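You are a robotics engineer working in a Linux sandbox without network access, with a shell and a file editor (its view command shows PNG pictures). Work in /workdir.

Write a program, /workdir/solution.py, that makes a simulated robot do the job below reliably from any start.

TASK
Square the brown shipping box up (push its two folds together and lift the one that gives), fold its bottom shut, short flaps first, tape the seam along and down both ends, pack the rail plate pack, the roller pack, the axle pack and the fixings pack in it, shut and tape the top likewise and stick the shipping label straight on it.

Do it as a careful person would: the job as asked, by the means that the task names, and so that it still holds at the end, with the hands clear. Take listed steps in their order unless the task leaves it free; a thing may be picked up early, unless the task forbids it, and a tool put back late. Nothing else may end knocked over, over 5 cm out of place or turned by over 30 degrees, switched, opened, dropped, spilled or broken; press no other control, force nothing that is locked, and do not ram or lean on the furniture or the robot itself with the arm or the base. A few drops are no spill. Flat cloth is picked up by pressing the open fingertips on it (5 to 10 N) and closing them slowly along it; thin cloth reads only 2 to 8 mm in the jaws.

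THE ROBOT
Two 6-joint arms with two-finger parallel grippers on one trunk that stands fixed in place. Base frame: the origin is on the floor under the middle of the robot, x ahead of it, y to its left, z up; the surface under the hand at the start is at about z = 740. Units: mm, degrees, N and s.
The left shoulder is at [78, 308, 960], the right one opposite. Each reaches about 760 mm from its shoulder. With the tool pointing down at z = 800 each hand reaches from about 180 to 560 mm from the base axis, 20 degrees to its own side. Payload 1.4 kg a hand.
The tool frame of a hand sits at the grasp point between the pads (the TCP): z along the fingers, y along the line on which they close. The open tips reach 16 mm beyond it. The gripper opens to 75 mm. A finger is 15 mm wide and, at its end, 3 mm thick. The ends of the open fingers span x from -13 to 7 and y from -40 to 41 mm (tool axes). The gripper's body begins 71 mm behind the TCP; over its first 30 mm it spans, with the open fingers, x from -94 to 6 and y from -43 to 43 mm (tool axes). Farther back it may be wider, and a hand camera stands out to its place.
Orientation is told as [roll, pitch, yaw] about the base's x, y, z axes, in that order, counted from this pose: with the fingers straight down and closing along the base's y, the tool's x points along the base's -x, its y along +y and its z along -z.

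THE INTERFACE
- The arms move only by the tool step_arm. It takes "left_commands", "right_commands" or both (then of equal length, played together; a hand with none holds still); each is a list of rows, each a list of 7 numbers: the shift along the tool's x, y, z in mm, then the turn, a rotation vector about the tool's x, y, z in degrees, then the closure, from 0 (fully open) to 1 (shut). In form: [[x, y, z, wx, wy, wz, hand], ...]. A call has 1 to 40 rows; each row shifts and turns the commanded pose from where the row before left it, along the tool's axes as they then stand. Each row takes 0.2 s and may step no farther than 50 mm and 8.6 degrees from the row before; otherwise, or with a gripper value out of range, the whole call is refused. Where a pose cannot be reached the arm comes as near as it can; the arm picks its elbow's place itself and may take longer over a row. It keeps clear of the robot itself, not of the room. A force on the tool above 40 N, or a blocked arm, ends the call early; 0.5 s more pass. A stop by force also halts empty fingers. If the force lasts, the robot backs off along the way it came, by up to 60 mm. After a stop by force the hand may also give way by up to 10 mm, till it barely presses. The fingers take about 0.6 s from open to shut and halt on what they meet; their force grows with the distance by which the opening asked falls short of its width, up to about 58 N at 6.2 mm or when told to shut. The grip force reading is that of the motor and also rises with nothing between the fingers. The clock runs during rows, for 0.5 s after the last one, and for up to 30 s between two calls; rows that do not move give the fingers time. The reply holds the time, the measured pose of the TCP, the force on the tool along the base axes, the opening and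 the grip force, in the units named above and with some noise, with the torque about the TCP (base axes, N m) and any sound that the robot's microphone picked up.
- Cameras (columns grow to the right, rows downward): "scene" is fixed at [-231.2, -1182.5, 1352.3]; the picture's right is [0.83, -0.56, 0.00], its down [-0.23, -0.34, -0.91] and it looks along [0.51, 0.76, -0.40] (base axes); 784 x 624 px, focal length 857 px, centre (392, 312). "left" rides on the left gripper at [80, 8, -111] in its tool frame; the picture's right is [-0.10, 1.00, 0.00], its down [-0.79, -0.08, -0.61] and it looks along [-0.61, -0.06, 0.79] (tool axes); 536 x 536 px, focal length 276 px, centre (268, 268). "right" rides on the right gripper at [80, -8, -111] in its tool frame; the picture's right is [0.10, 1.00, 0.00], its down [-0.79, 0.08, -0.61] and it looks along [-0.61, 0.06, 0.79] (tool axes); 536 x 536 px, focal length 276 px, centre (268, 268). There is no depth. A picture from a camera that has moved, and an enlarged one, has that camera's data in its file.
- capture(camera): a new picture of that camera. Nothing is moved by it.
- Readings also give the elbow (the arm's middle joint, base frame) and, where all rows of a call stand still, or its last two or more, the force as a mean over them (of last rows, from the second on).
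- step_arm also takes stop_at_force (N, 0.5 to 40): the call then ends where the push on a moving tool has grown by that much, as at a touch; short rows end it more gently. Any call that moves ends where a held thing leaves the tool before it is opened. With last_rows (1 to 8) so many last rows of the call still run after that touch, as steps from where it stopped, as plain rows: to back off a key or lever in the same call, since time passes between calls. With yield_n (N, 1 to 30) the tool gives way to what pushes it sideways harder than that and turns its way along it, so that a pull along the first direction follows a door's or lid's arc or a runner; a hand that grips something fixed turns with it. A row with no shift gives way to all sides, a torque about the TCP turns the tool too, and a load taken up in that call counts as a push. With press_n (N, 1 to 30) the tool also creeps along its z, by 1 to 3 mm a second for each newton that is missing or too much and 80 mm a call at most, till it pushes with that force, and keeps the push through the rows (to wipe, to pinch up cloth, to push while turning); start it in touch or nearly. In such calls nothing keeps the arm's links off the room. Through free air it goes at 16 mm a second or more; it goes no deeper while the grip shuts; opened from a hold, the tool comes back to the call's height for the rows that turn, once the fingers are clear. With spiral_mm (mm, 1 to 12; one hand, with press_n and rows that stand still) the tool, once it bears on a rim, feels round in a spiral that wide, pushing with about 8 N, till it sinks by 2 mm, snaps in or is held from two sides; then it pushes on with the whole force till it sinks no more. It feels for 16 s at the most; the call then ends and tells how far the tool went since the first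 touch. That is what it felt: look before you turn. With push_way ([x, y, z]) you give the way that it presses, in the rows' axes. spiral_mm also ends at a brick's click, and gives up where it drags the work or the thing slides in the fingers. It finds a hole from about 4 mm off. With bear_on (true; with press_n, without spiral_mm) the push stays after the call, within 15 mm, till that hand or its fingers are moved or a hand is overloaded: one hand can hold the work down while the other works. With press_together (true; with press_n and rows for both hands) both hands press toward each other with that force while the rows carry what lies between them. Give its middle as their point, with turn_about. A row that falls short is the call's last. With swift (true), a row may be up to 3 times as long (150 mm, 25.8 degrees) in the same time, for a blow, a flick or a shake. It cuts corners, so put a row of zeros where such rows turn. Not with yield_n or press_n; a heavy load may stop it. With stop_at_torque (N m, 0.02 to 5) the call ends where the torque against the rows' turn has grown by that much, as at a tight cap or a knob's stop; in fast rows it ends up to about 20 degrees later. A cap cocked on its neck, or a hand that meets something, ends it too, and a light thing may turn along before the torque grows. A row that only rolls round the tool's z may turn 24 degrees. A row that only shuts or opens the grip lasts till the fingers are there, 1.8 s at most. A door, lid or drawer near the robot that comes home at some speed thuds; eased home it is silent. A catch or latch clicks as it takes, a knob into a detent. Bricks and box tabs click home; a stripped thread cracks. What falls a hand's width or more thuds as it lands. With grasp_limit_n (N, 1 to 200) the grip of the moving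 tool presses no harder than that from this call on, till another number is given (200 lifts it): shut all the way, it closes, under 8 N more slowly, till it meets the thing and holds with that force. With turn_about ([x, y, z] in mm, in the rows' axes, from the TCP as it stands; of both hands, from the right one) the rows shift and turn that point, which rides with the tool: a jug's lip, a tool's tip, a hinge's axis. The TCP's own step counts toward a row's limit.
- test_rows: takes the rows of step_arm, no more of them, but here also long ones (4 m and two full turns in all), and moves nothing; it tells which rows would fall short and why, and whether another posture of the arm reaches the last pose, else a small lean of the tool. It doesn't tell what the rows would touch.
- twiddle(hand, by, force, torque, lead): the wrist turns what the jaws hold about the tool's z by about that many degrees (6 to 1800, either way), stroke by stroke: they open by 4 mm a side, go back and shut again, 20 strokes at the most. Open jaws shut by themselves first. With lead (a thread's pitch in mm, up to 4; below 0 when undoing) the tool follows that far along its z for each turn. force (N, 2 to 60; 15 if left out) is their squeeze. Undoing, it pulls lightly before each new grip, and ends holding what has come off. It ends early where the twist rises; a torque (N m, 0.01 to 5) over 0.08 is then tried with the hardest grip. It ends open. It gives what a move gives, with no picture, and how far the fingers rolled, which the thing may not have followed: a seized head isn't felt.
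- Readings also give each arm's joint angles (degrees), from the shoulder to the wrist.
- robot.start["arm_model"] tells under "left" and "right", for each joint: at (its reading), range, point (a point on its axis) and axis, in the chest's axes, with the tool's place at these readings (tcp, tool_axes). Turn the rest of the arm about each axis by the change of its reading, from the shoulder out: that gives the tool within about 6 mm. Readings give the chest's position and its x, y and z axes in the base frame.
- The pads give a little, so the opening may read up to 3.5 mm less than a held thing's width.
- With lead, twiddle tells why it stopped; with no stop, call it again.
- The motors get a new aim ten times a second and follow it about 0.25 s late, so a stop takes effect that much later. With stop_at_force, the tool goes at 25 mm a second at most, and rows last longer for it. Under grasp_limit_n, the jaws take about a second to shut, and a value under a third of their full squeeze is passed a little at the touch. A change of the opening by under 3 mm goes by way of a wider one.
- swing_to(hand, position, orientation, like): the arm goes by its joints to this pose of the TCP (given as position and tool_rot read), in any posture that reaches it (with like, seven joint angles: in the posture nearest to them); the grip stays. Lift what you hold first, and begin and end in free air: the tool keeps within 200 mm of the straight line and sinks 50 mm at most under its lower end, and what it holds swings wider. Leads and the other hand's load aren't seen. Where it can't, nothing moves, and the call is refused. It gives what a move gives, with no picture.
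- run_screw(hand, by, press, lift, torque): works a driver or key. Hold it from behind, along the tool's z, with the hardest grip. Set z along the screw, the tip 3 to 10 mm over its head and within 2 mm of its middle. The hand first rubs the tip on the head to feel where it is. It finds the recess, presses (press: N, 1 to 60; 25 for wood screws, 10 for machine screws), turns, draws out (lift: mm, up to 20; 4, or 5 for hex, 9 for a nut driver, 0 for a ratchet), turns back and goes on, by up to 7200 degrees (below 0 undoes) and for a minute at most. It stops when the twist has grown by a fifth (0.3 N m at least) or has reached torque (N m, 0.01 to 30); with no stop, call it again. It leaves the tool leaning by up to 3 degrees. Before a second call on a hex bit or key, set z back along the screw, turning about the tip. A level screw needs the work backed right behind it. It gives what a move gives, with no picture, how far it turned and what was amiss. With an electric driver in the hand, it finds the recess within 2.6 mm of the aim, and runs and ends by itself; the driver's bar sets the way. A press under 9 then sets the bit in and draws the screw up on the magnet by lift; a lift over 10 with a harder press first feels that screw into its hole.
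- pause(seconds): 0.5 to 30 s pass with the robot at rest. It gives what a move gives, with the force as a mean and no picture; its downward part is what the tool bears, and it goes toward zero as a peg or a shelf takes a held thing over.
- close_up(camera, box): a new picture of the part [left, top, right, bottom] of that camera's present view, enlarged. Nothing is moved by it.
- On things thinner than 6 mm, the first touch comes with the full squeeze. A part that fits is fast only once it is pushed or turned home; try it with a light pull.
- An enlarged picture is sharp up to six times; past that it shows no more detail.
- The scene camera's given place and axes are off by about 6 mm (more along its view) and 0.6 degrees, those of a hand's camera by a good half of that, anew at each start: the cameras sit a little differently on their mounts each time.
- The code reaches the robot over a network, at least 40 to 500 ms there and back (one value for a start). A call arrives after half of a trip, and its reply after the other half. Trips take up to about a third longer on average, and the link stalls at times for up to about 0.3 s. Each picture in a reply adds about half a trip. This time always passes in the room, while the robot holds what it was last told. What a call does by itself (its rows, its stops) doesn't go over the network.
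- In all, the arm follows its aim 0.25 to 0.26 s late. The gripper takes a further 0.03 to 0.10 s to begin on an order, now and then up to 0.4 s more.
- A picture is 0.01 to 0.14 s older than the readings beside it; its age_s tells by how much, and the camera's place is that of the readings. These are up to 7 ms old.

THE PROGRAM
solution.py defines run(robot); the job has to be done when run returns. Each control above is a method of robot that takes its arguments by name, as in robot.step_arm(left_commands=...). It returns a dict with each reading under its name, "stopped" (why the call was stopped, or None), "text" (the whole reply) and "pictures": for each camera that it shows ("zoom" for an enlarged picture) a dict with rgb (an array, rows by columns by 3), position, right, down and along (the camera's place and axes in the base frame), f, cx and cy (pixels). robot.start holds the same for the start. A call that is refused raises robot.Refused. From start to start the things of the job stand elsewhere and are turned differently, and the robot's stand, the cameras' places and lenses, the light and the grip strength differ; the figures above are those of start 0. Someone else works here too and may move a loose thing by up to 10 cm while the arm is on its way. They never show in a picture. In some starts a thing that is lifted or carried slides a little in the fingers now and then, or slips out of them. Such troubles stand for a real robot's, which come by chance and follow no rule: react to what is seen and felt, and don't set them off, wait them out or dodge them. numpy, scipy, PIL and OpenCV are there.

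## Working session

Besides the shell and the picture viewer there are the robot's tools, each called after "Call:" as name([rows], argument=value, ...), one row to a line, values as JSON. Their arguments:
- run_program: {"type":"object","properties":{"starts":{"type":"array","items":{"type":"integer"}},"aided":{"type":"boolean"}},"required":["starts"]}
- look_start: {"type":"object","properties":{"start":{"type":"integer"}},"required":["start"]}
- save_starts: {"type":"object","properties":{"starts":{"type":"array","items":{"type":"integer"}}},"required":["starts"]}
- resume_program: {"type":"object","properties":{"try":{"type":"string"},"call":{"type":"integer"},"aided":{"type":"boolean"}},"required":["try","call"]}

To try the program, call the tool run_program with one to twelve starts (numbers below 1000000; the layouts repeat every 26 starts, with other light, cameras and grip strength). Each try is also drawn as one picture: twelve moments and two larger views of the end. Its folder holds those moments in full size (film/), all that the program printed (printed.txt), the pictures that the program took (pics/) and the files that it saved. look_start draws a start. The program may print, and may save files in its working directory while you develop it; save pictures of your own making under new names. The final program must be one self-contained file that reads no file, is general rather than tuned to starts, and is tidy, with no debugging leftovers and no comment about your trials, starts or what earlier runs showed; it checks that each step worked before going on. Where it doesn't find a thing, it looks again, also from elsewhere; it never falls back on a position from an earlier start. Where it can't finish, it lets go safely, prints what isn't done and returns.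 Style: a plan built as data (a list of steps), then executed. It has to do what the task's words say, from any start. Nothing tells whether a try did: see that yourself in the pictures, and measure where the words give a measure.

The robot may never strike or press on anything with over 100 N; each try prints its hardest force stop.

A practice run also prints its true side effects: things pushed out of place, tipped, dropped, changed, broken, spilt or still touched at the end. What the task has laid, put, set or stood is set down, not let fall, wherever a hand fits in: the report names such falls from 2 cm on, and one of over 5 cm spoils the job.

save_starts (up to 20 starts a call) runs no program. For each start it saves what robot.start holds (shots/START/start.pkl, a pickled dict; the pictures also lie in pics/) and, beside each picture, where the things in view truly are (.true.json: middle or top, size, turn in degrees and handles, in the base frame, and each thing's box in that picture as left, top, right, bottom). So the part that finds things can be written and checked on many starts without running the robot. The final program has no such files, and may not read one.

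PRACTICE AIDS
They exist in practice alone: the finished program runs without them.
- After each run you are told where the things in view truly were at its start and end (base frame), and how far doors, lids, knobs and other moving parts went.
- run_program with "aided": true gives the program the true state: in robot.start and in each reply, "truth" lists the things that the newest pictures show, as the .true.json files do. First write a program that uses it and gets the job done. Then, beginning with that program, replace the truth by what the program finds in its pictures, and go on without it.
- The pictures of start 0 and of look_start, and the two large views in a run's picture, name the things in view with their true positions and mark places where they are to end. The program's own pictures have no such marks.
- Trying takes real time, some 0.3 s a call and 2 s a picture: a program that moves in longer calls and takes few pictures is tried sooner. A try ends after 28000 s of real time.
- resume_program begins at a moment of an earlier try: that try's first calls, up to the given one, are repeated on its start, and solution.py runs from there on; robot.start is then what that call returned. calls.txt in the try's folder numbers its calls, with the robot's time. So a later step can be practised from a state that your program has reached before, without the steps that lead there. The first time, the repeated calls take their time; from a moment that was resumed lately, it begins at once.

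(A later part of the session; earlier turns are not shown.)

```bash
cd /workdir && cat src/c_rig.py src/d_things.py src/g_find.py src/h_look.py src/z_plan.py
```

```text
# ---------------------------------------------------------------- moving

class Trouble(Exception):
    """A step did not go as it should."""


def tip_at(point, axes, at=TIP):
    """The tool pose that has these axes and puts one of the tool's points at a place."""
    return pose(np.asarray(point, float) - axes @ at, axes)


def posture_room(arm, cases, opening, enough=-1e9):
    """The least room over cases of a tool pose, blocks and maybe the other arm's balls; the fingertips may touch."""
    least = 99.0
    for tool, blocks, *others in cases:
        balls, spare = arm.shape(tool, opening)
        room = clearances(balls, blocks)
        least = min(least, 2 * spare, room[FINGER_COUNT:ARM_COUNT].min(), 2 * room[8:FINGER_COUNT].min() + 18, 4 * room[4:8].min() + 40,
                    *(between(balls, other) - 10 for other in others))
        if least < enough:
            break
    return least


def best_posture(arm, cases, spans, opening=0.0, tries=100):
    """Seeks the numbers whose cases leave an arm ample room; spans holds the least, the usual and the most of each."""
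    chance, (low, usual, high) = np.random.default_rng(0), np.array(spans, float).T

    def merit(numbers, enough=-1e9):
        oddness = 4 * norm((numbers - usual) / (high - low))
        return min(30, posture_room(arm, cases(*numbers), opening, enough + oddness)) - oddness

    found = []
    for numbers in [usual] + sorted(chance.uniform(low, high, (tries, len(low))), key=lambda seed: -merit(seed, -40))[:2]:
        best = merit(numbers)
        for spread in np.linspace(0.16, 0.01, tries):
            trial = np.clip(numbers + (high - low) * chance.normal(0, spread, len(low)) * (chance.random(len(low)) < 0.6), low, high)
            gained = merit(trial, best)
            if gained > best:
                numbers, best = trial, gained
        found.append((numbers, best))
    return max(found, key=lambda pair: pair[1])


def choose(arm, cases, spans, opening=0.0, tries=100):
    numbers, room = best_posture(arm, cases, spans, opening, tries)
    if room < -8:
        raise Trouble("the %s arm has no room for this" % arm.side)
    return numbers


class Rig:
    """Moves the arms. Poses given to it and by it are true ones; it turns them into what the motors read."""

    def __init__(self, robot):
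        self.robot, self.reply = robot, robot.pause(seconds=0.5)
        self.left, self.right = self.arms = Arm("left"), Arm("right")
        self.command, self.aim, self.squeeze, self.adrift = {}, {}, {}, set()
        for arm in self.arms:
            arm.opening = self.width(arm)
            self.squeeze[arm] = self.reply[arm.side + "_finger_force"] > 8
            self.take_over(arm)

    def other(self, arm):
        return self.right if arm is self.left else self.left

    def read(self, arm):
        roll, pitch, yaw = self.reply[arm.side + "_tool_rot"]
        return pose(self.reply[arm.side + "_position"], turn(EZ, yaw) @ turn(EY, pitch) @ turn(EX, roll) @ TOOL_DOWN)

    def at(self, arm):
        return arm.against_load(arm.true_pose(self.read(arm)), -FLEX)

    def tip(self, arm):
        return apply(self.at(arm), TIP)

    def force(self, arm):
        return vec(*self.reply[arm.side + "_wrist_force"])

    def width(self, arm):
        return self.reply[arm.side + "_width"]

    def take_over(self, arm):
        self.aim[arm] = self.at(arm)
        self.command[arm] = arm.against_load(self.read(arm), GIVE)

    def anchor(self, arm):
        """Rows count from the last command, which a stop leaves uncertain; a swing makes it known again."""
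        angles = Rotation.from_matrix(self.command[arm][:3, :3] @ TOOL_DOWN).as_euler("xyz", degrees=True)
        self.adrift.discard(arm)
        self.reply = self.robot.swing_to(hand=arm.side, position=self.command[arm][:3, 3].tolist(), orientation=angles.tolist(),
                                         like=self.reply[arm.side + "_joint angles"])

    def wait(self, seconds):
        self.reply = self.robot.pause(seconds=seconds)

    def rows(self, arm, poses):
        """Rows that lead an arm through poses, and the commands before and after each."""
        commands, rows = [self.command[arm]], []
        closure = 1.0 if self.squeeze[arm] else min(1.0, max(0.0, 1 - arm.opening / 75))
        for tool in poses:
            step = inverse(commands[-1]) @ arm.read_pose(arm.against_load(tool, GIVE + FLEX))
            six = np.append(step[:3, 3], to_rotvec(step[:3, :3]))
            six /= max(1.0, norm(six[:3]) / 49.5, norm(six[3:]) / 8.5)
            rows.append([float(value) for value in six] + [closure])
            commands.append(commands[-1] @ small_pose(six))
        return rows, commands

    def in_steps(self, paths, speed, spin):
        """The paths of the arms, cut into equally many rows."""
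        paths = {arm: [self.aim[arm]] + (path if isinstance(path, list) else [path]) for arm, path in paths.items()}
        length = max(len(path) for path in paths.values())
        paths = {arm: path + path[-1:] * (length - len(path)) for arm, path in paths.items()}
        fine = {arm: [] for arm in paths}
        for i in range(1, length):
            gaps = np.max([gap(path[i - 1], path[i]) for path in paths.values()], axis=0)
            count = max(1, math.ceil(max(gaps / (0.2 * speed, 0.2 * spin))))
            for arm, path in paths.items():
                fine[arm] += [blend(path[i - 1], path[i], (k + 1) / count) for k in range(count)]
        return fine

    def move(self, paths, speed=100.0, spin=30.0, rest=0, **options):
        """Leads arms along straight lines through poses; paths maps each arm to a pose or a list of them."""
        fine = {arm: path + path[-1:] * rest for arm, path in self.in_steps(paths, speed, spin).items()}
        for first in range(0, max(len(path) for path in fine.values()), 40):
            plans = {arm: self.rows(arm, path[first:first + 40]) for arm, path in fine.items()}
            self.reply = self.robot.step_arm(**{arm.side + "_commands": rows for arm, (rows, _) in plans.items()}, **options)
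            stop, short = self.reply["stopped"], re.search(r"out of reach.*?row (\d+)", self.reply["text"])
            for arm, (rows, commands) in plans.items():
                done = int(short[1]) if short else len(rows)
                self.command[arm], self.aim[arm] = commands[done], fine[arm][first + done - 1]
            for arm in self.arms if stop else ():
                if "(%s hand): the held thing left" % arm.side in stop:
                    arm.load = Load()
                self.take_over(arm)
            if stop or short:
                self.adrift.update(self.arms)
                raise Trouble(stop or "a pose was out of reach")

    def jaws(self, arm, opening, rest=2):
        arm.opening, self.squeeze[arm] = opening, False
        self.move({arm: self.aim[arm]}, rest=rest)

    def grip(self, arm, force):
        """Shuts the jaws on something and tells their width."""
        self.squeeze[arm] = True
        self.move({arm: self.aim[arm]}, rest=4, grasp_limit_n=force)
        arm.opening = self.width(arm)
        return arm.opening

    def settle(self, arm, goal):
        """Makes up for what a free hand trails by; returns that correction, to be put before later poses."""
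        trim = goal @ inverse(self.at(arm)) @ self.aim[arm] @ inverse(goal)
        if gap(trim @ goal, goal)[0] > 25:
            raise Trouble("a hand is held back by something")
        self.move({arm: trim @ goal}, speed=40, rest=1)
        return trim

    def room(self, arm, tool, blocks, others=None):
        """The least room that an arm has at a pose."""
        balls, spare = arm.shape(tool)
        room = min(4 * spare, clearances(balls, blocks).min())
        return room if others is None else min(room, between(balls, others) - 15)

    def route(self, arm, goal, blocks, margin=18.0):
        """Joint angles along a free way to a goal, or None."""
        others = self.other(arm).shape(self.at(self.other(arm)))[0]
        ends = [self.aim[arm], goal]
        rooms = [self.room(arm, end, blocks, others) for end in ends]
        if rooms[1] < -5:
            return None

        def roomy(tool):
            room = self.room(arm, tool, blocks, others)
            return room >= margin or any(room >= there - 3 + 0.15 * np.dot(gap(tool, end), (1, 2)) for end, there in zip(ends, rooms))

        def spread(a, b):
            return [a + (b - a) * share for share in np.linspace(0, 1, int(np.max(np.abs(b - a) * (3, 3, 3, 2, 2, 1)) / 7) + 2)[1:]]

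        def free(a, b):
            points = spread(a, b)
            return all(roomy(arm.tool(joints)) for joints in points[::-4] + points)

        trees = [[[arm.joints(end)]] for end in ends]
        chance = np.random.default_rng(0)
        for attempt in range(-1, 240):
            side = attempt % 2
            way = trees[side][0]
            if attempt >= 0:
                way = trees[side][0 if attempt < 8 else chance.integers(len(trees[side]))]
                tool = arm.tool(way[-1])
                if attempt < 8:
                    step = arm.joints(shifted(tool, (60 * EZ, 130 * EZ, -70 * tool[:3, 2], 200 * EZ - 60 * EX)[attempt // 2]))
                else:
                    step = way[-1] + chance.uniform(0, 0.6) * (trees[1 - side][0][0] - way[-1]) + chance.normal(0, 18, 6) - (0, 10, 0, 0, 0, 0)
                if not free(way[-1], step):
                    continue
                way = way + [step]
                trees[side].append(way)
            for rest in sorted(trees[1 - side], key=lambda other: norm(other[-1] - way[-1]))[:3]:
                if free(way[-1], rest[-1]):
                    whole = rest + way[::-1] if side else way + rest[::-1]
                    return whole[:1] + [joints for a, b in zip(whole, whole[1:]) for joints in spread(a, b)]
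        return None

    def travel(self, arm, goal, blocks, opening=None):
        """Takes one arm through free air to a pose."""
        if opening is not None:
            arm.opening, self.squeeze[arm] = opening, False
        way = self.route(arm, goal, blocks) or self.route(arm, goal, blocks, margin=6.0)
        if way is None:
            raise Trouble("there is no free way for the %s arm" % arm.side)
        poses, row = [arm.tool(joints) for joints in way], (32, 6.5) if arm.load.weight else (46, 8)
        marks = np.cumsum([0] + [max(np.divide(gap(a, b), row)) + 1e-6 for a, b in zip(poses, poses[1:])])
        stops = np.append(np.linspace(0, marks[-1], math.ceil(marks[-1]) + 1)[1:-1], (max(0, marks[-1] - 0.3), marks[-1]))
        self.move({arm: [arm.tool(vec(*(np.interp(stop, marks, angles) for angles in np.transpose(way)))) for stop in stops]}, 247, 42.4, rest=1)


# ---------------------------------------------------------------- the things

CARD, FLAP = 3.5, 85.0
HALF_LENGTH, HALF_WIDTH, HALF_DEPTH = 120.0, 85.0, 50.7  # from the box's middle to its creases
END_WALL = HALF_LENGTH + CARD
# A flap: the way its wall faces, that wall's distance from the middle, half the flap's width, and how much lower it is creased.
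FLAPS = {"left": (180, HALF_LENGTH, 82, CARD), "right": (0, HALF_LENGTH, 82, CARD),
         "far": (90, HALF_WIDTH, 117, 0), "near": (-90, HALF_WIDTH, 117, 0)}
SHORT_REST, LONG_REST = 90.0, 53.0  # where creased flaps spring back to
FOLDS = [(0, 0, 0), (SHORT_REST, 0, 0), (SHORT_REST, LONG_REST, 0), (SHORT_REST, LONG_REST, LONG_REST), (SHORT_REST, 90, 90)]
FLAT_ENDS = (-HALF_LENGTH - 2, HALF_LENGTH + 2 * HALF_WIDTH)
PACKS = {"rail plate": vec(155, 43, 28), "roller": vec(82, 44, 30), "axle": vec(74, 40, 22), "fixings": vec(70, 46, 34)}
LABEL, LABEL_HEIGHT = vec(114, 76), 75.0
GUN_HEIGHT, HUB = 29.0, vec(-103, 62, 25)
GUN_OVER = pose((0, 72, 0), turn(EX, 180))  # half a turn about its handle
GUN_BALLS = np.array([(0, 0, 15, 13), (0, 0, -15, 13), (-35, 15, 0, 28), (-80, 60, 0, 32), (-104, 85, 0, 32),
                      (-128, 60, 0, 32), (-104, 35, 0, 32), (-230, 36, 0, 18), (-275, 36, 0, 18)], float)


def face_up(frame):
    return frame[2, 2] > 0.5


class Box:
    """The box. Its frame lies on the table under its middle, x along it to the right and y away from the robot.

    Turns counts how often it has been rolled away from the robot by a quarter turn. The upper flaps are those on top or,
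    while it lies on a wall, those toward the robot; 0 is open and 90 shut. Skew is how far its walls fall short of square.
    """

    def __init__(self, frame, turns=0, upper=None, lower=None, skew=0.0):
        self.frame, self.turns, self.lying, self.skew = frame, turns, turns % 2 == 0, skew
        self.upper, self.lower = dict(upper or dict.fromkeys(FLAPS, 0.0)), dict(lower or dict.fromkeys(FLAPS, 0.0))

    def moved(self, frame, tumbled=False):
        if tumbled and not self.lying:
            return Box(frame, self.turns + 1, self.lower, self.upper, -self.skew)
        return Box(frame, self.turns + tumbled, self.upper, self.lower, self.skew)

    def folded(self, short, far, near):
        return Box(self.frame, self.turns, dict(left=short, right=short, far=far, near=near), self.lower, self.skew)

    @property
    def height(self):
        return HALF_WIDTH * cos(self.skew) + CARD if self.lying else HALF_DEPTH + (1.5 if self.lower["near"] > 45 else FLAP)

    @property
    def top(self):
        return self.height + HALF_DEPTH + CARD

    @property
    def middle(self):
        return self.frame @ pose(self.height * EZ, turn(EX, 90 * self.lying))

    @property
    def base(self):
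        """The frame under the wall on which it lies."""
        return self.frame @ pose(-HALF_WIDTH * sin(self.skew) * EX)

    def flap(self, name, angle, lower=False):
        """The frame of a flap: on its crease, with x out of its outer face and z toward its edge."""
        facing, distance, _, drop = FLAPS[name]
        end = self.middle @ pose(rot=turn(EX, 180 * lower)) @ pose((HALF_DEPTH - drop) * EZ, turn(EZ, facing))
        skewed = turn(EZ, self.skew if lower else -self.skew)
        return end @ (pose(distance * EX, skewed) if drop else pose(distance * skewed @ EX)) @ pose(rot=turn(EY, -angle))

    def blocks(self, **angles):
        blocks = []
        for name, (_, _, half, drop) in FLAPS.items():
            blocks.append(block(self.flap(name, 0), (0, -half - 3, drop - 2 * HALF_DEPTH), (CARD, half + 3, drop)))
            for frame in (self.flap(name, angles.get(name, self.upper[name])), self.flap(name, self.lower[name], lower=True)):
                blocks.append(block(frame, (0, -half, 0), (CARD, half, FLAP)))
        return blocks

    def hull(self):
        """Balls of no size all over it, in the frame of its middle."""
        local = apply(inverse(self.middle), np.vstack(corners(self.blocks())))
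        return speckle(block(np.eye(4), local.min(axis=0), local.max(axis=0)))


def tube(base, angle):
    """The box lying on a wall, with its short walls raised by an angle."""
    return Box(base @ pose(HALF_WIDTH * cos(angle) * EX), skew=90 - max(angle, 2))
< truncated lines 302-402 >
... roll is."""
    red, reaches = top_view(pictures, lambda picture: picture.mask("gun"), 48, blocks), (20, 12, 6, 4, 3)
    lasts = [] if last is None else [last]
    frame = match(red, [(49, -2, 103, 52), (-110, -12, 18, 12)], [(20, -30, 132, 78), (-130, -40, 30, 40)], range(-180, 180, 8), area)
    gun = fit_on_table(pictures, "gun", GUN_RED, filter(face_up, [*lasts, frame @ pose((180, -36, GUN_HEIGHT))]), blocks, reaches)
    if gun is not None and colour_share(pictures, "gun", apply(gun, HUB + 25 * RING), blocks) > 0.3:
        return gun
    frame = match(red, [(-55, -9, 0, 9), (0, -9, 55, 9)], [(-75, -40, 75, 40)], range(0, 180, 6), area)
    guesses = lasts + [frame @ pose(rot=turn(EZ, yaw)) @ rest for rest in FALLEN_GUNS for yaw in (0, 180)]
    guesses = [gun for gun in guesses if not face_up(gun) and colour_share(pictures, "tape", apply(gun, level(HUB) + 50 * RING), blocks) > 0.2]
    return fit_on_table(pictures, "gun", GUN_RED[1:], guesses, blocks, reaches)


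def fit_box(pictures, box, blocks):
    """The box, with its skew and half-open flaps, that fits the pictures near a guess, and the share of its outline that they bear out."""
    ajar = [name for name, angle in box.upper.items() if 5 < angle < 85]

    def state(numbers):
        return Box(flat_pose(*numbers[:2], TABLE, numbers[2]), box.turns, {**box.upper, **dict(zip(ajar, numbers[4:]))}, box.lower, numbers[3])

    guess = vec(*place_of(box.frame), box.skew, *(box.upper[name] for name in ajar))
    spread = (30, 30, 10, 1 if box.turns else 8, *(10 if box.upper[name] > 15 else 2 for name in ajar))
    fits = []
    for reaches in ((16, 10, 5, 3), (50, 32, 20, 10, 5, 3)):
        if not fits or fits[0][1] < 0.85 or max(fits[0][2][:3]) > 4:
            fits.append(fit(pictures, "card", lambda numbers: corners(state(numbers).blocks()), guess, spread, reaches, [*blocks, SHADOWS]))
    numbers, borne, unsure = max(fits, key=lambda found: found[1])
    doubt = unsure ** 2 / (unsure ** 2 + 16 + (numbers - guess) ** 2 / 4)
    expected = borne > 0.9 and norm((numbers - guess)[:3]) < 12
    return state(numbers + doubt * (guess - numbers)), borne * (max(unsure[:3]) < (20 if expected else 10))


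def find_box(pictures, guesses, blocks):
    """Tries some guesses, the likeliest first, where they are and then wherever the pictures show most card."""

    def tried(guess, frame):
        box, borne = fit_box(pictures, guess.moved(frame), blocks)
        return borne - 0.15 * strayed(guess.frame, box.frame, 30, 10) - 0.04 * (guess is not guesses[0]), box

    def spot(guess):
        half = np.abs(apply(inverse(guess.frame), np.vstack(corners(guess.blocks())))).max(axis=0)[:2]
        view = np.minimum(*(top_view(pictures, lambda picture: picture.mask("card"), share * guess.height, blocks) for share in (0.2, 1.8)))
        return match(view, [(*-half, *half)], [(*-half - 30, *half + 30)], place_of(guess.frame)[2] + np.arange(-40, 41, 8))

    flats, others = [guess for guess in guesses if guess.skew > 85], [guess for guess in guesses if guess.skew <= 85]
    found = [(0.53, None)] + [tried(guess, guess.frame) for guess in others]
    if max(merit for merit, _ in found) < 0.65:
        base = find_flat(pictures, blocks, flats[0].base) if flats else None
        if base is not None:
            return tube(base, 0)
        found += [tried(guess, spot(guess)) for guess in others]
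    return max(found, key=lambda pair: pair[0])[1]


def brightness(picture):
    return np.log(picture.hsv[..., 2] + 10)


def find_feeder(pictures, last, area):
    """Finds the white label on the dark feeder."""
    frame = match(top_view(pictures, brightness, LABEL_HEIGHT), [(*-LABEL / 2, *LABEL / 2)], [(-30, -58, 82, 58)], range(-72, 73, 6), area)
    return fit_on_table(pictures, "white", [CUBE[::2] * (*LABEL / 2, 0) + LABEL_HEIGHT * EZ], (last, frame), (), (8, 5, 3, 3))


def bare_table(picture):
    """Where a picture has the table's cool grey."""
    smooth = cv2.GaussianBlur(picture.rgb, (0, 0), 1.5)
    tint = (smooth[..., 2] - smooth[..., 0]) / (smooth.mean(axis=2) + 10)
    return np.float32((tint > 0.025) & (tint < 0.2) & (smooth[..., 1] > 85))


def find_board(table, flat):
    """Finds the foot of the instruction board, behind the box."""
    behind = (MAP_X > flat[0, 3] + 140) & (np.abs(MAP_Y - apply(flat, HALF_WIDTH * EX)[1]) < 200)
    return match(-table, [(0, -210, 50, 210)], [(-24, -210, 0, 210)], range(-30, 31, 3), behind)


def find_table_edges(table):
    """The table's front and left edge."""
    bare = np.nan_to_num(table) > 0.6
    front = MAP_X[0][np.argmax(bare.mean(axis=0) > 0.25)]
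    return front, MAP_Y[::-1, 0][np.argmax(bare[::-1, (MAP_X[0] > front) & (MAP_X[0] < front + 300)].mean(axis=1) > 0.6)]


# ---------------------------------------------------------------- looking

# Joint angles. Those of the survey differ enough to show up the errors of all joints; the lookouts are high above everything.
SURVEY = {"left": [(-30, 42, 52, 76, -39, 103), (-65, 25, 109, 19, 28, 95), (-26, 28, 129, -53, -37, 83),
                   (-49, -20, 148, -15, 14, 22), (-32, 25, 136, -57, -67, -65), (-52, 47, 55, 58, -10, -72), (19, -10, 113, 80, -41, -90)],
          "right": [(-28, 41, 74, 80, 28, -53), (-69, -7, 147, -1, 65, -95), (-33, 26, 113, 53, 58, 98),
                    (43, -16, 97, 79, -29, 102), (56, -6, 147, 9, -51, 89), (51, 30, 97, 71, -46, -94)]}
LOOKOUTS = {"left": [(-8, -3, 81, 77, 0, 0), (-35, -10, 80, 76, 0, 0), (19, -10, 111, 79, -41, -90), (5, 12, 70, 70, -40, 60)],
            "right": [(-25, -3, 81, 77, 0, 0), (15, -10, 80, 76, 0, 0), (45, -15, 107, 73, -30, -101), (-50, 25, 70, 55, 45, -60)]}
# Where things may stand before they have been seen.
UNSEEN = STAND_BLOCKS + [block(np.eye(4), (130, -1500, 0), (1500, 1500, 830)), block(np.eye(4), (615, -1500, 0), (1500, 1500, 1020)),
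                         block(np.eye(4), (-500, 560, 0), (1500, 1500, 2000))]


def lookout(arm, number=0):
    return arm.tool(LOOKOUTS[arm.side][number] + arm.errors[:6])


def make_way(job, arm):
    """Takes the other arm out of this one's way."""
    other = job.rig.other(arm)
    if strayed(job.rig.aim[other], lookout(other), 20, 5):
        job.rig.travel(other, lookout(other), job.scene.blocks())


def views(job, first, roam=True):
    """Some pictures, then ever more new ones: from where the cameras are and, if the hands may roam, from the lookouts."""
    yield first
    yield [job.eyes.shoot(arm) for arm in (None, *job.rig.arms)]
    pictures = []
    for number in range(len(LOOKOUTS["left"]) * roam):
        for arm in job.rig.arms:
            job.rig.travel(arm, lookout(arm, number), UNSEEN if job.scene.feeder is None else job.scene.blocks(arm.load.name))
        pictures += [job.eyes.shoot(arm) for arm in (None, *job.rig.arms)]
        yield pictures


def seek(job, name, first, finder, roam=True):
    for pictures in views(job, first, roam):
        found = finder(pictures)
        if found is not None:
            return found
    raise Trouble("the %s is not to be seen" % name)


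def peer(job, arm, point, way):
    """A picture of a point by an arm's camera, from as near to one direction as the arm can come."""
    rig, blocks, chance = job.rig, job.scene.blocks(), np.random.default_rng(0)
    others = rig.other(arm).shape(rig.at(rig.other(arm)))[0]
    for spread in np.linspace(0, 0.6, 900):
        out = unit(unit(way) + chance.normal(0, spread, 3))
        tool = pose(point + chance.uniform(230, 360) * out, tool_axes(-out, chance.normal(size=3)) @ turn(EX, -22)) @ inverse(MOUNTS[arm.side])
        if rig.room(arm, tool, blocks, others) > 25:
            rig.travel(arm, tool, blocks)
            break
    return job.eyes.shoot(arm)


def close_look(job, blocks):
    return job.eyes.look(np.vstack([speckle(each) for each in blocks])[:, :3])


def see_pack(job, name, pictures=None, roam=True):
    scene = job.scene
    last = scene.packs.get(name, np.eye(4))
    found = seek(job, name + " pack", pictures or close_look(job, [(last, PACKS[name] / 2)]),
                 lambda pictures: find_pack(pictures, name, scene.blocks(name, "table", "label"), last, scene.table), roam)
    scene.packs[name] = pose(found[:3, 3], turn(EZ, 180 * (found[:3, 0] @ last[:3, 0] < 0)) @ found[:3, :3])
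    return scene.packs[name]


def see_gun(job, pictures=None, roam=True):
    scene = job.scene
    scene.gun = seek(job, "tape gun", pictures or job.eyes.look(apply(scene.gun, np.vstack(GUN_RED))),
                     lambda pictures: find_gun(pictures, scene.blocks("gun", "table"), scene.gun, scene.table), roam)
    return scene.gun


def see_box(job, pictures=None, roam=True):
    scene = job.scene
    scene.box = seek(job, "box", pictures or close_look(job, scene.box.blocks()),
                     lambda pictures: find_box(pictures, (scene.box, *scene.doubts), scene.blocks("box", "table")), roam)
    scene.doubts = []
    return scene.box


def expect_box(job):
    """Makes sure that the box still is as it was."""
    last, box = job.scene.box, see_box(job, roam=False)
    if strayed(last.frame, box.frame, 20, 7):
        raise Trouble("the box is no longer where it was")
    return box


def survey(job):
    """Looks at the table from many sides, which tells the errors of the arms and cameras and where everything is."""
    rig, eyes, scene = job.rig, job.eyes, job.scene
    for arm in rig.arms:
        rig.travel(arm, lookout(arm), UNSEEN, 0)
    pictures = [eyes.shoot()]
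    for arm in rig.arms:
        for joints in SURVEY[arm.side] + LOOKOUTS[arm.side][:1]:
            rig.travel(arm, arm.tool(vec(*joints)), UNSEEN)
            pictures.append(eyes.shoot(arm))
    pictures.append(eyes.shoot())
    flat = calibrate(eyes, pictures)
    if flat is None:
        raise Trouble("the flat box is not to be seen")
    table = top_view(pictures, bare_table, 0)
    scene.box, scene.board, (scene.front_edge, scene.left_edge) = tube(flat, 0), find_board(table, flat), find_table_edges(table)
    scene.feeder = seek(job, "label", pictures[1:-1], lambda pictures: find_feeder(pictures, None, scene.table))
    see_gun(job, pictures[1:-1])
    for name in PACKS:
        see_pack(job, name, pictures[1:-1])
    calibrate(eyes, pictures, scene.blocks("box", "table"))  # now it is known what hides parts of the box
    scene.gun_home = scene.gun


# ---------------------------------------------------------------- the plan

def put_gun_back(job):
    """Slides the gun to where it lay, or as near to that as the hand reaches."""
    scene = job.scene
    inward, middle = unit(level(ARM_BASE["right"] - scene.gun_home[:3, 3])), pose((-130, 48, 0))
    changes = sorted(itertools.product((0, 10, 20, 30), range(-20, 21, 5)), key=lambda change: norm(vec(*change) * (1, 2)))
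    places = (shifted(scene.gun_home, shift * inward) @ middle @ pose(rot=turn(EZ, angle)) @ inverse(middle) for shift, angle in changes)
    goal = next((place for place in places if sliding_grip(job, scene.gun, place)[1] > 2), scene.gun_home)
    if strayed(scene.gun, goal, 20, 8):
        slide_gun(job, goal)
    if strayed(scene.gun @ middle, scene.gun_home @ middle, 45, 26):
        raise Trouble("the tape gun is not back in its place")


def hands_clear(job):
    for arm in job.rig.arms:
        job.rig.travel(arm, lookout(arm), UNSEEN if job.scene.feeder is None else job.scene.blocks())
        if arm in job.rig.adrift:
            job.rig.anchor(arm)


def let_go(job):
    """Stops pressing, sets down what the hands hold and takes them clear."""
    rig, scene = job.rig, job.scene
    rig.move({arm: rig.at(arm) for arm in rig.arms}, rest=2)
    for arm in rig.arms:
        if arm.load.weight and rig.width(arm) < 12:
            arm.load = Load()
        if arm.load.name == "gun":
            lay_gun_down(job)
        elif arm.load.name in scene.packs:
            rig.travel(arm, above(scene.packs[arm.load.name] @ arm.load.grip), scene.blocks(arm.load.name))
            release_pack(job, arm, scene.packs[arm.load.name])
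        elif rig.squeeze[arm]:
            arm.load = Load()
            rig.jaws(arm, min(75, rig.width(arm) + 25))
    hands_clear(job)


def look_again(job):
    scene = job.scene
    if scene.gun_home is not None:
        pictures = [job.eyes.shoot(arm) for arm in (None, *job.rig.arms)]
        scene.doubts += [scene.box.folded(*fold) for fold in FOLDS if not scene.box.lying]
        see_box(job, pictures)
        job.manages(see_gun, pictures)
        for name in list(scene.packs):
            seen = job.manages(see_pack, name, pictures)
            if scene.box.turns == 3 and (not seen or np.all(np.abs(inverse(scene.box.frame) @ scene.packs[name])[:2, 3] < (HALF_LENGTH, HALF_WIDTH))):
                del scene.packs[name]  # it is looked for in the box later
        if not scene.box.lying and strayed(scene.box_home, scene.box.frame, 45, 10):
            job.manages(carry_box, scene.box_home)


def closing(end):
    return [("fold the %s's short flaps" % end, fold_short_flaps), ("turn the box for shutting its %s" % end, set_box_askew),
            ("fold the %s's long flaps" % end, fold_long_flaps), ("tape the %s" % end, tape_seam)]


def packing(name):
    return [("put the %s pack in" % name, put_in_box, name), ("see that the %s pack lies right" % name, centre_in_box, name)]


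PLAN = [("find the things", survey),
        ("move the packs out of the way", clear_work_place),
        ("square the box up", square_box),
        ("stand the box bottom up", turn_box, 1),
        *closing("bottom"),
        ("turn the box over", turn_box, 3),
        *[step for name in STACKS for step in packing(name)],
        *closing("top"),
        ("stick the label on", stick_label),
        ("see that the label is straight", check_label),
        ("put the tape gun back", put_gun_back),
        ("take the hands clear", hands_clear)]
ATTEMPTS = 6


class Job:
    def __init__(self, robot):
        self.rig, self.scene = Rig(robot), Scene()
        self.eyes = Eyes(self.rig)

    def manages(self, action, *arguments):
        try:
            action(self, *arguments)
        except (Trouble, self.rig.robot.Refused) as trouble:
            print("Trouble:", trouble)
            return False
        return True

    def gets_through(self, action, *arguments):
        """Tries a step several times, letting go and looking again in between."""
        for _ in range(ATTEMPTS):
            if self.manages(action, *arguments):
                return True
            if not all(any(self.manages(remedy) for _ in range(3)) for remedy in (let_go, look_again)):
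                break
        return False


def run(robot):
    job = Job(robot)
    for number, (_, *step) in enumerate(PLAN):
        if not job.gets_through(*step):
            print("Not done:", "; ".join(text for text, *_ in PLAN[number:]))
            return
    print("The box is packed, taped and labelled.")
```

```bash
cd /workdir && sed -n 78,120p src/d_things.py; sed -n 1,66p src/g_find.py; for s in 4 2 17; do echo == $s; grep -v '^ *$' runs/064_start$s/log.txt | tail -n +8 | cut -c1-200 | tail -50; done
```

```text
        return speckle(block(np.eye(4), local.min(axis=0), local.max(axis=0)))


def tube(base, angle):
    """The box lying on a wall, with its short walls raised by an angle."""
    return Box(base @ pose(HALF_WIDTH * cos(angle) * EX), skew=90 - max(angle, 2))


class Scene:
    """Where the things were last seen or put; doubts are other states in which the box may have been left.

    A pack's frame is its middle, with x along it; the gun's is its roller, with x toward the nose and y toward the blade;
    the feeder's lies under its label, with x along that; the instruction board's is the middle of its foot.
    """

    def __init__(self):
        self.front_edge = self.left_edge = self.box = self.box_home = self.gun = self.gun_home = self.feeder = self.board = None
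        self.packs, self.doubts = {}, []

    @property
    def table(self):
        """Which part of a map is the table."""
        return (MAP_X > self.front_edge) & (MAP_Y < self.left_edge)

    def fixtures(self):
        return [block(self.feeder, (-34, -60, 0), (86, 60, LABEL_HEIGHT)),
                block(self.board @ pose(rot=turn(EY, 27)), (-3, -215, -60), (170, 215, 305))]

    def blocks(self, *without):
        """What stands in the arms' way."""
        things = {"table": [TABLE_BLOCK], "fixtures": STAND_BLOCKS + self.fixtures(),
                  "label": [block(self.feeder, (*-LABEL / 2, 0), (*LABEL / 2, LABEL_HEIGHT + 1))],
                  **{name: [(frame, PACKS[name] / 2)] for name, frame in self.packs.items()}}
        if self.gun is not None:
            things["gun"] = [block(self.gun, (-160, -12, -GUN_HEIGHT), (12, 114, GUN_HEIGHT)), block(self.gun, (-290, 26, -16), (-160, 46, 16))]
        if self.box is not None:
            things["box"] = self.box.blocks()
        return [each for name, blocks in things.items() if name not in without for each in blocks]


# ---------------------------------------------------------------- finding the things

RING = np.array([(cos(angle), sin(angle), 0) for angle in range(0, 360, 15)])
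GUN_RED = [HUB + 36.2 * RING, vec(-226, 36, 0) + CUBE * (64, 9.5, 15.5)]  # its hub and its handle
# The gun upside down, and on its edge, from the point of the table under its handle's middle.
FALLEN_GUNS = [pose((226, -36, GUN_HEIGHT - 2)) @ GUN_OVER, pose(33 * EZ, turn(EY, -21.5) @ turn(EX, -90)) @ pose((226, -36, 0))]
SHADOWS = block(np.eye(4), (0, -1500, TABLE - 8), (1500, 1500, TABLE + 8))  # so near the table the box's outline is not to be trusted


def fit_on_table(pictures, colour, solids, guesses, blocks, reaches=(14, 7, 4, 3), least=0.45):
    """Shifts and turns frames on their level till the solids in them fit the pictures.

    Gives the best, with a liking for upright ones, or None if none fits."""
    best = None
    for guess in (guess for guess in guesses if guess is not None):

        def placed(numbers, frame=guess):
            return pose(frame[:3, 3] + (*numbers[:2], 0), turn(EZ, numbers[2]) @ frame[:3, :3])

        liking = 0.8 + 0.2 * abs(guess[2, 2])
        if least > 0.86 * liking:
            break
        numbers, borne, unsure = fit(pictures, colour, lambda numbers: [apply(placed(numbers), solid) for solid in solids],
                                     (0, 0, 0), (15, 15, 15), reaches, blocks)
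        if borne * liking > least and max(unsure) < 7:
            best, least = placed(numbers), borne * liking
    return best


def find_in_hand(picture, colour, solids, grip):
    """The tool's pose in the frame of what it holds, which may have slid or swung between the pads; None if that is not there."""
    tool = picture.camera @ inverse(MOUNTS[picture.arm.side] @ small_pose(picture.arm.errors[12:]))

    def shape(six):
        return [apply(tool @ small_pose(six) @ inverse(grip), solid) for solid in solids]

    fits = [fit([picture], colour, shape, (0, 0, 0, 0, swing, 0), (8, 1, 4, 1, 10, 1), (16, 8, 4, 3)) for swing in (0, -25, 25)]
    six, borne, _ = max(fits, key=lambda found: found[1] - abs(found[0][4]) / 300)
    return grip @ inverse(small_pose(six)) if borne > 0.45 else None


def find_flat(pictures, blocks, last):
    return fit_on_table(pictures, "card", flat_shape((0, 0, 0)) - TABLE * EZ, (last, spot_flat(pictures)), blocks, least=0.65)


def find_pack(pictures, name, blocks, last, area):
    """Finds a pack that lies flat or on its side."""

    def guesses():
        yield last
        for roll in (0, 90):
            half = np.abs(turn(EX, roll) @ PACKS[name]) / 2
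            view = np.fmin(*(top_view(pictures, lambda picture: picture.filled(name), share * half[2], blocks) for share in (0.3, 1.7)))
            frame = match(view, [(*-half[:2], *half[:2])], [(*-half[:2] - 20, *half[:2] + 20)], range(0, 180, 10), area)
            yield from (frame @ pose(half[2] * EZ, turn(EZ, yaw) @ turn(EX, roll)) for yaw in (0, 35, -35, 70, -70))

    return fit_on_table(pictures, name, [CUBE * PACKS[name] / 2], guesses(), blocks, (20, 12, 6, 4, 3))


def colour_share(pictures, colour, points, blocks):
    """The share of some points that have a colour where the pictures show them."""
    seen = [sample(picture.mask(colour), picture.project(points)[0])[picture.sees(points, blocks)] for picture in pictures]
    return np.concatenate([[0], *seen]).mean()


def find_gun(pictures, blocks, last, area):
== 4
70   pack 15 axle 230,280,34 err -1,2,-1 q0.48/3.3
70   pack 15 fixi 340,246,-31 err 0,-1,-1 q0.73/2.7
70 calibrated q0.96/5.7 6,-4 1,1,4,-3 2,1,-2,2
70 DONE
70 == test (120)
103   gun 2 539,-514,20 err 1,1,0 q0.98/1.9
117   gun 2 620,-503,34 err 2,1,0 q0.98/1.9
117 snap 21 w 69.8 0.1
124   gun 1 620,-501,34 err 2,2,0 q0.98/1.3
138 snap 23 w 22.0 10.6
144 snap 24 w 22.0 10.5
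148 snap 25 w 22.0 10.9
152 snap 26 w 21.8 10.0
155   gun 2 NONE q0.25/5.2 []
155   gun 3 NONE q0.24/5.1 []
164   gun 3 NONE q0.27/2.9 []
171   gun 6 612,-511,-20  q0.93/3.0
171 snap 38 w 69.5 0.1
171 gun z -1.0
171 == test2 (212)
177   gun 3 611,-513,-20 err -1,4,0 q0.88/2.7
193   gun 3 578,-437,34 err 0,1,-1 q0.83/2.3
193 snap 45 w 69.8 0.1
202   gun 2 580,-436,33 err -1,4,-2 q0.78/4.1
217 snap 48 w 21.8 13.8
222 snap 49 w 21.8 14.7
227 snap 50 w 22.0 13.9
230 snap 51 w 22.0 14.1
234   gun 3 577,-590,-21 err 2,3,0 q0.96/1.8
234 snap 55 w 70.0 0.1
234 == test3 (278)
238   gun 3 577,-591,-21 err 2,2,0 q0.99/1.7
254   gun 2 788,-644,-15 err 2,2,1 q0.99/2.1
254 snap 61 w 69.5 0.1
259   gun 2 787,-642,-15 err 1,3,1 q0.97/2.0
270   gun 2 787,-642,-15 err 1,4,1 q0.92/1.8
270 snap 66 w 0.0 41.7
274   gun 2 786,-645,-15 err 0,1,1 q0.94/2.0
284   gun 2 785,-642,-15 err 1,4,0 q0.98/1.8
284 snap 71 w 0.0 41.6
== 2
65   pack 15 axle 504,169,87 err 0,2,-1 q0.23/2.9
65   pack 15 fixi 420,302,64 err 0,0,1 q0.28/1.9
65 calibrated q0.94/5.1 -2,-3 2,2,1,10 -8,1,2,-27
65 DONE
65 == test (121)
98   gun 2 643,-633,-10 err 1,0,0 q1.00/2.0
110   gun 1 622,-497,35 err 2,0,0 q1.00/1.7
110 snap 20 w 69.9 0.2
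117   gun 0 NONE q0.00/15.0 []
117   gun 3 576,-441,36 err 17,-30,1 q0.97/3.1
117 !! Trouble: the tape gun is no longer where it was @test>turn_gun_over>grip_handle>expect_gun
117 snap 24 w 69.9 0.1
117 gun z -1.0
117 == test2 (166)
125   gun 1 622,-494,36 err 3,2,1 q1.00/1.8
125 !! Trouble: the tape gun is no longer where it was @test2>slide_gun>grip_handle>expect_gun
125 snap 26 w 69.9 0.0
125 == test3 (173)
128   gun 1 624,-498,34 err 4,1,-1 q1.00/2.2
141   gun 1 781,-635,-15 err -5,-1,0 q0.92/2.5
141 snap 29 w 70.3 0.1
146   gun 1 787,-632,-14 err 0,0,1 q1.00/2.3
151 !! Trouble: stopped in row 14 (right hand): the arm was blocked (hand on something outside); the commanded pose is now the measured one @test3>drag_gun>move
== 17
70   pack 15 axle 515,300,128 err 4,0,0 q0.25/3.5
70   pack 15 fixi 618,280,107 err 3,1,0 q0.43/2.2
70 calibrated q0.93/5.1 3,-2 2,1,-1,4 -3,0,3,-9
70 DONE
70 == test (119)
102   gun 2 844,-555,16 err 4,1,0 q0.89/2.7
117   gun 2 622,-497,35 err 3,1,0 q0.94/2.9
117 snap 21 w 69.5 0.0
124   gun 1 NONE q0.05/13.3 []
124   gun 3 622,-497,36 err 4,0,1 q0.98/2.8
140 snap 26 w 21.8 14.3
146 snap 27 w 22.0 14.5
150 snap 28 w 22.0 14.2
154 snap 29 w 22.0 14.3
158   gun 2 NONE q0.18/6.7 []
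158   gun 3 NONE q0.13/12.2 []
166   gun 3 623,-516,-20 err 4,3,0 q0.72/3.7
166 snap 38 w 70.5 0.0
166 gun z -1.0
166 == test2 (210)
171   gun 2 621,-514,-19 err 2,4,1 q0.85/3.1
186   gun 2 NONE q0.17/13.6 []
186   gun 3 NONE q0.32/5.4 []
194   gun 3 582,-439,33 err 1,1,-2 q0.94/3.3
194 snap 49 w 69.7 0.0
201   gun 0 NONE q0.00/15.0 []
201   gun 3 NONE q0.25/7.0 []
201 !! Trouble: the tape gun is not to be seen @test2>turn_gun_over>grip_handle>expect_gun>see_gun>seek
201 snap 53 w 69.7 0.1
201 == test3 (252)
210   gun 1 NONE q0.20/8.4 []
210   gun 3 NONE q0.34/6.4 []
210 !! Trouble: the tape gun is not to be seen @test3>slide_gun>grip_handle>expect_gun>see_gun>seek
```

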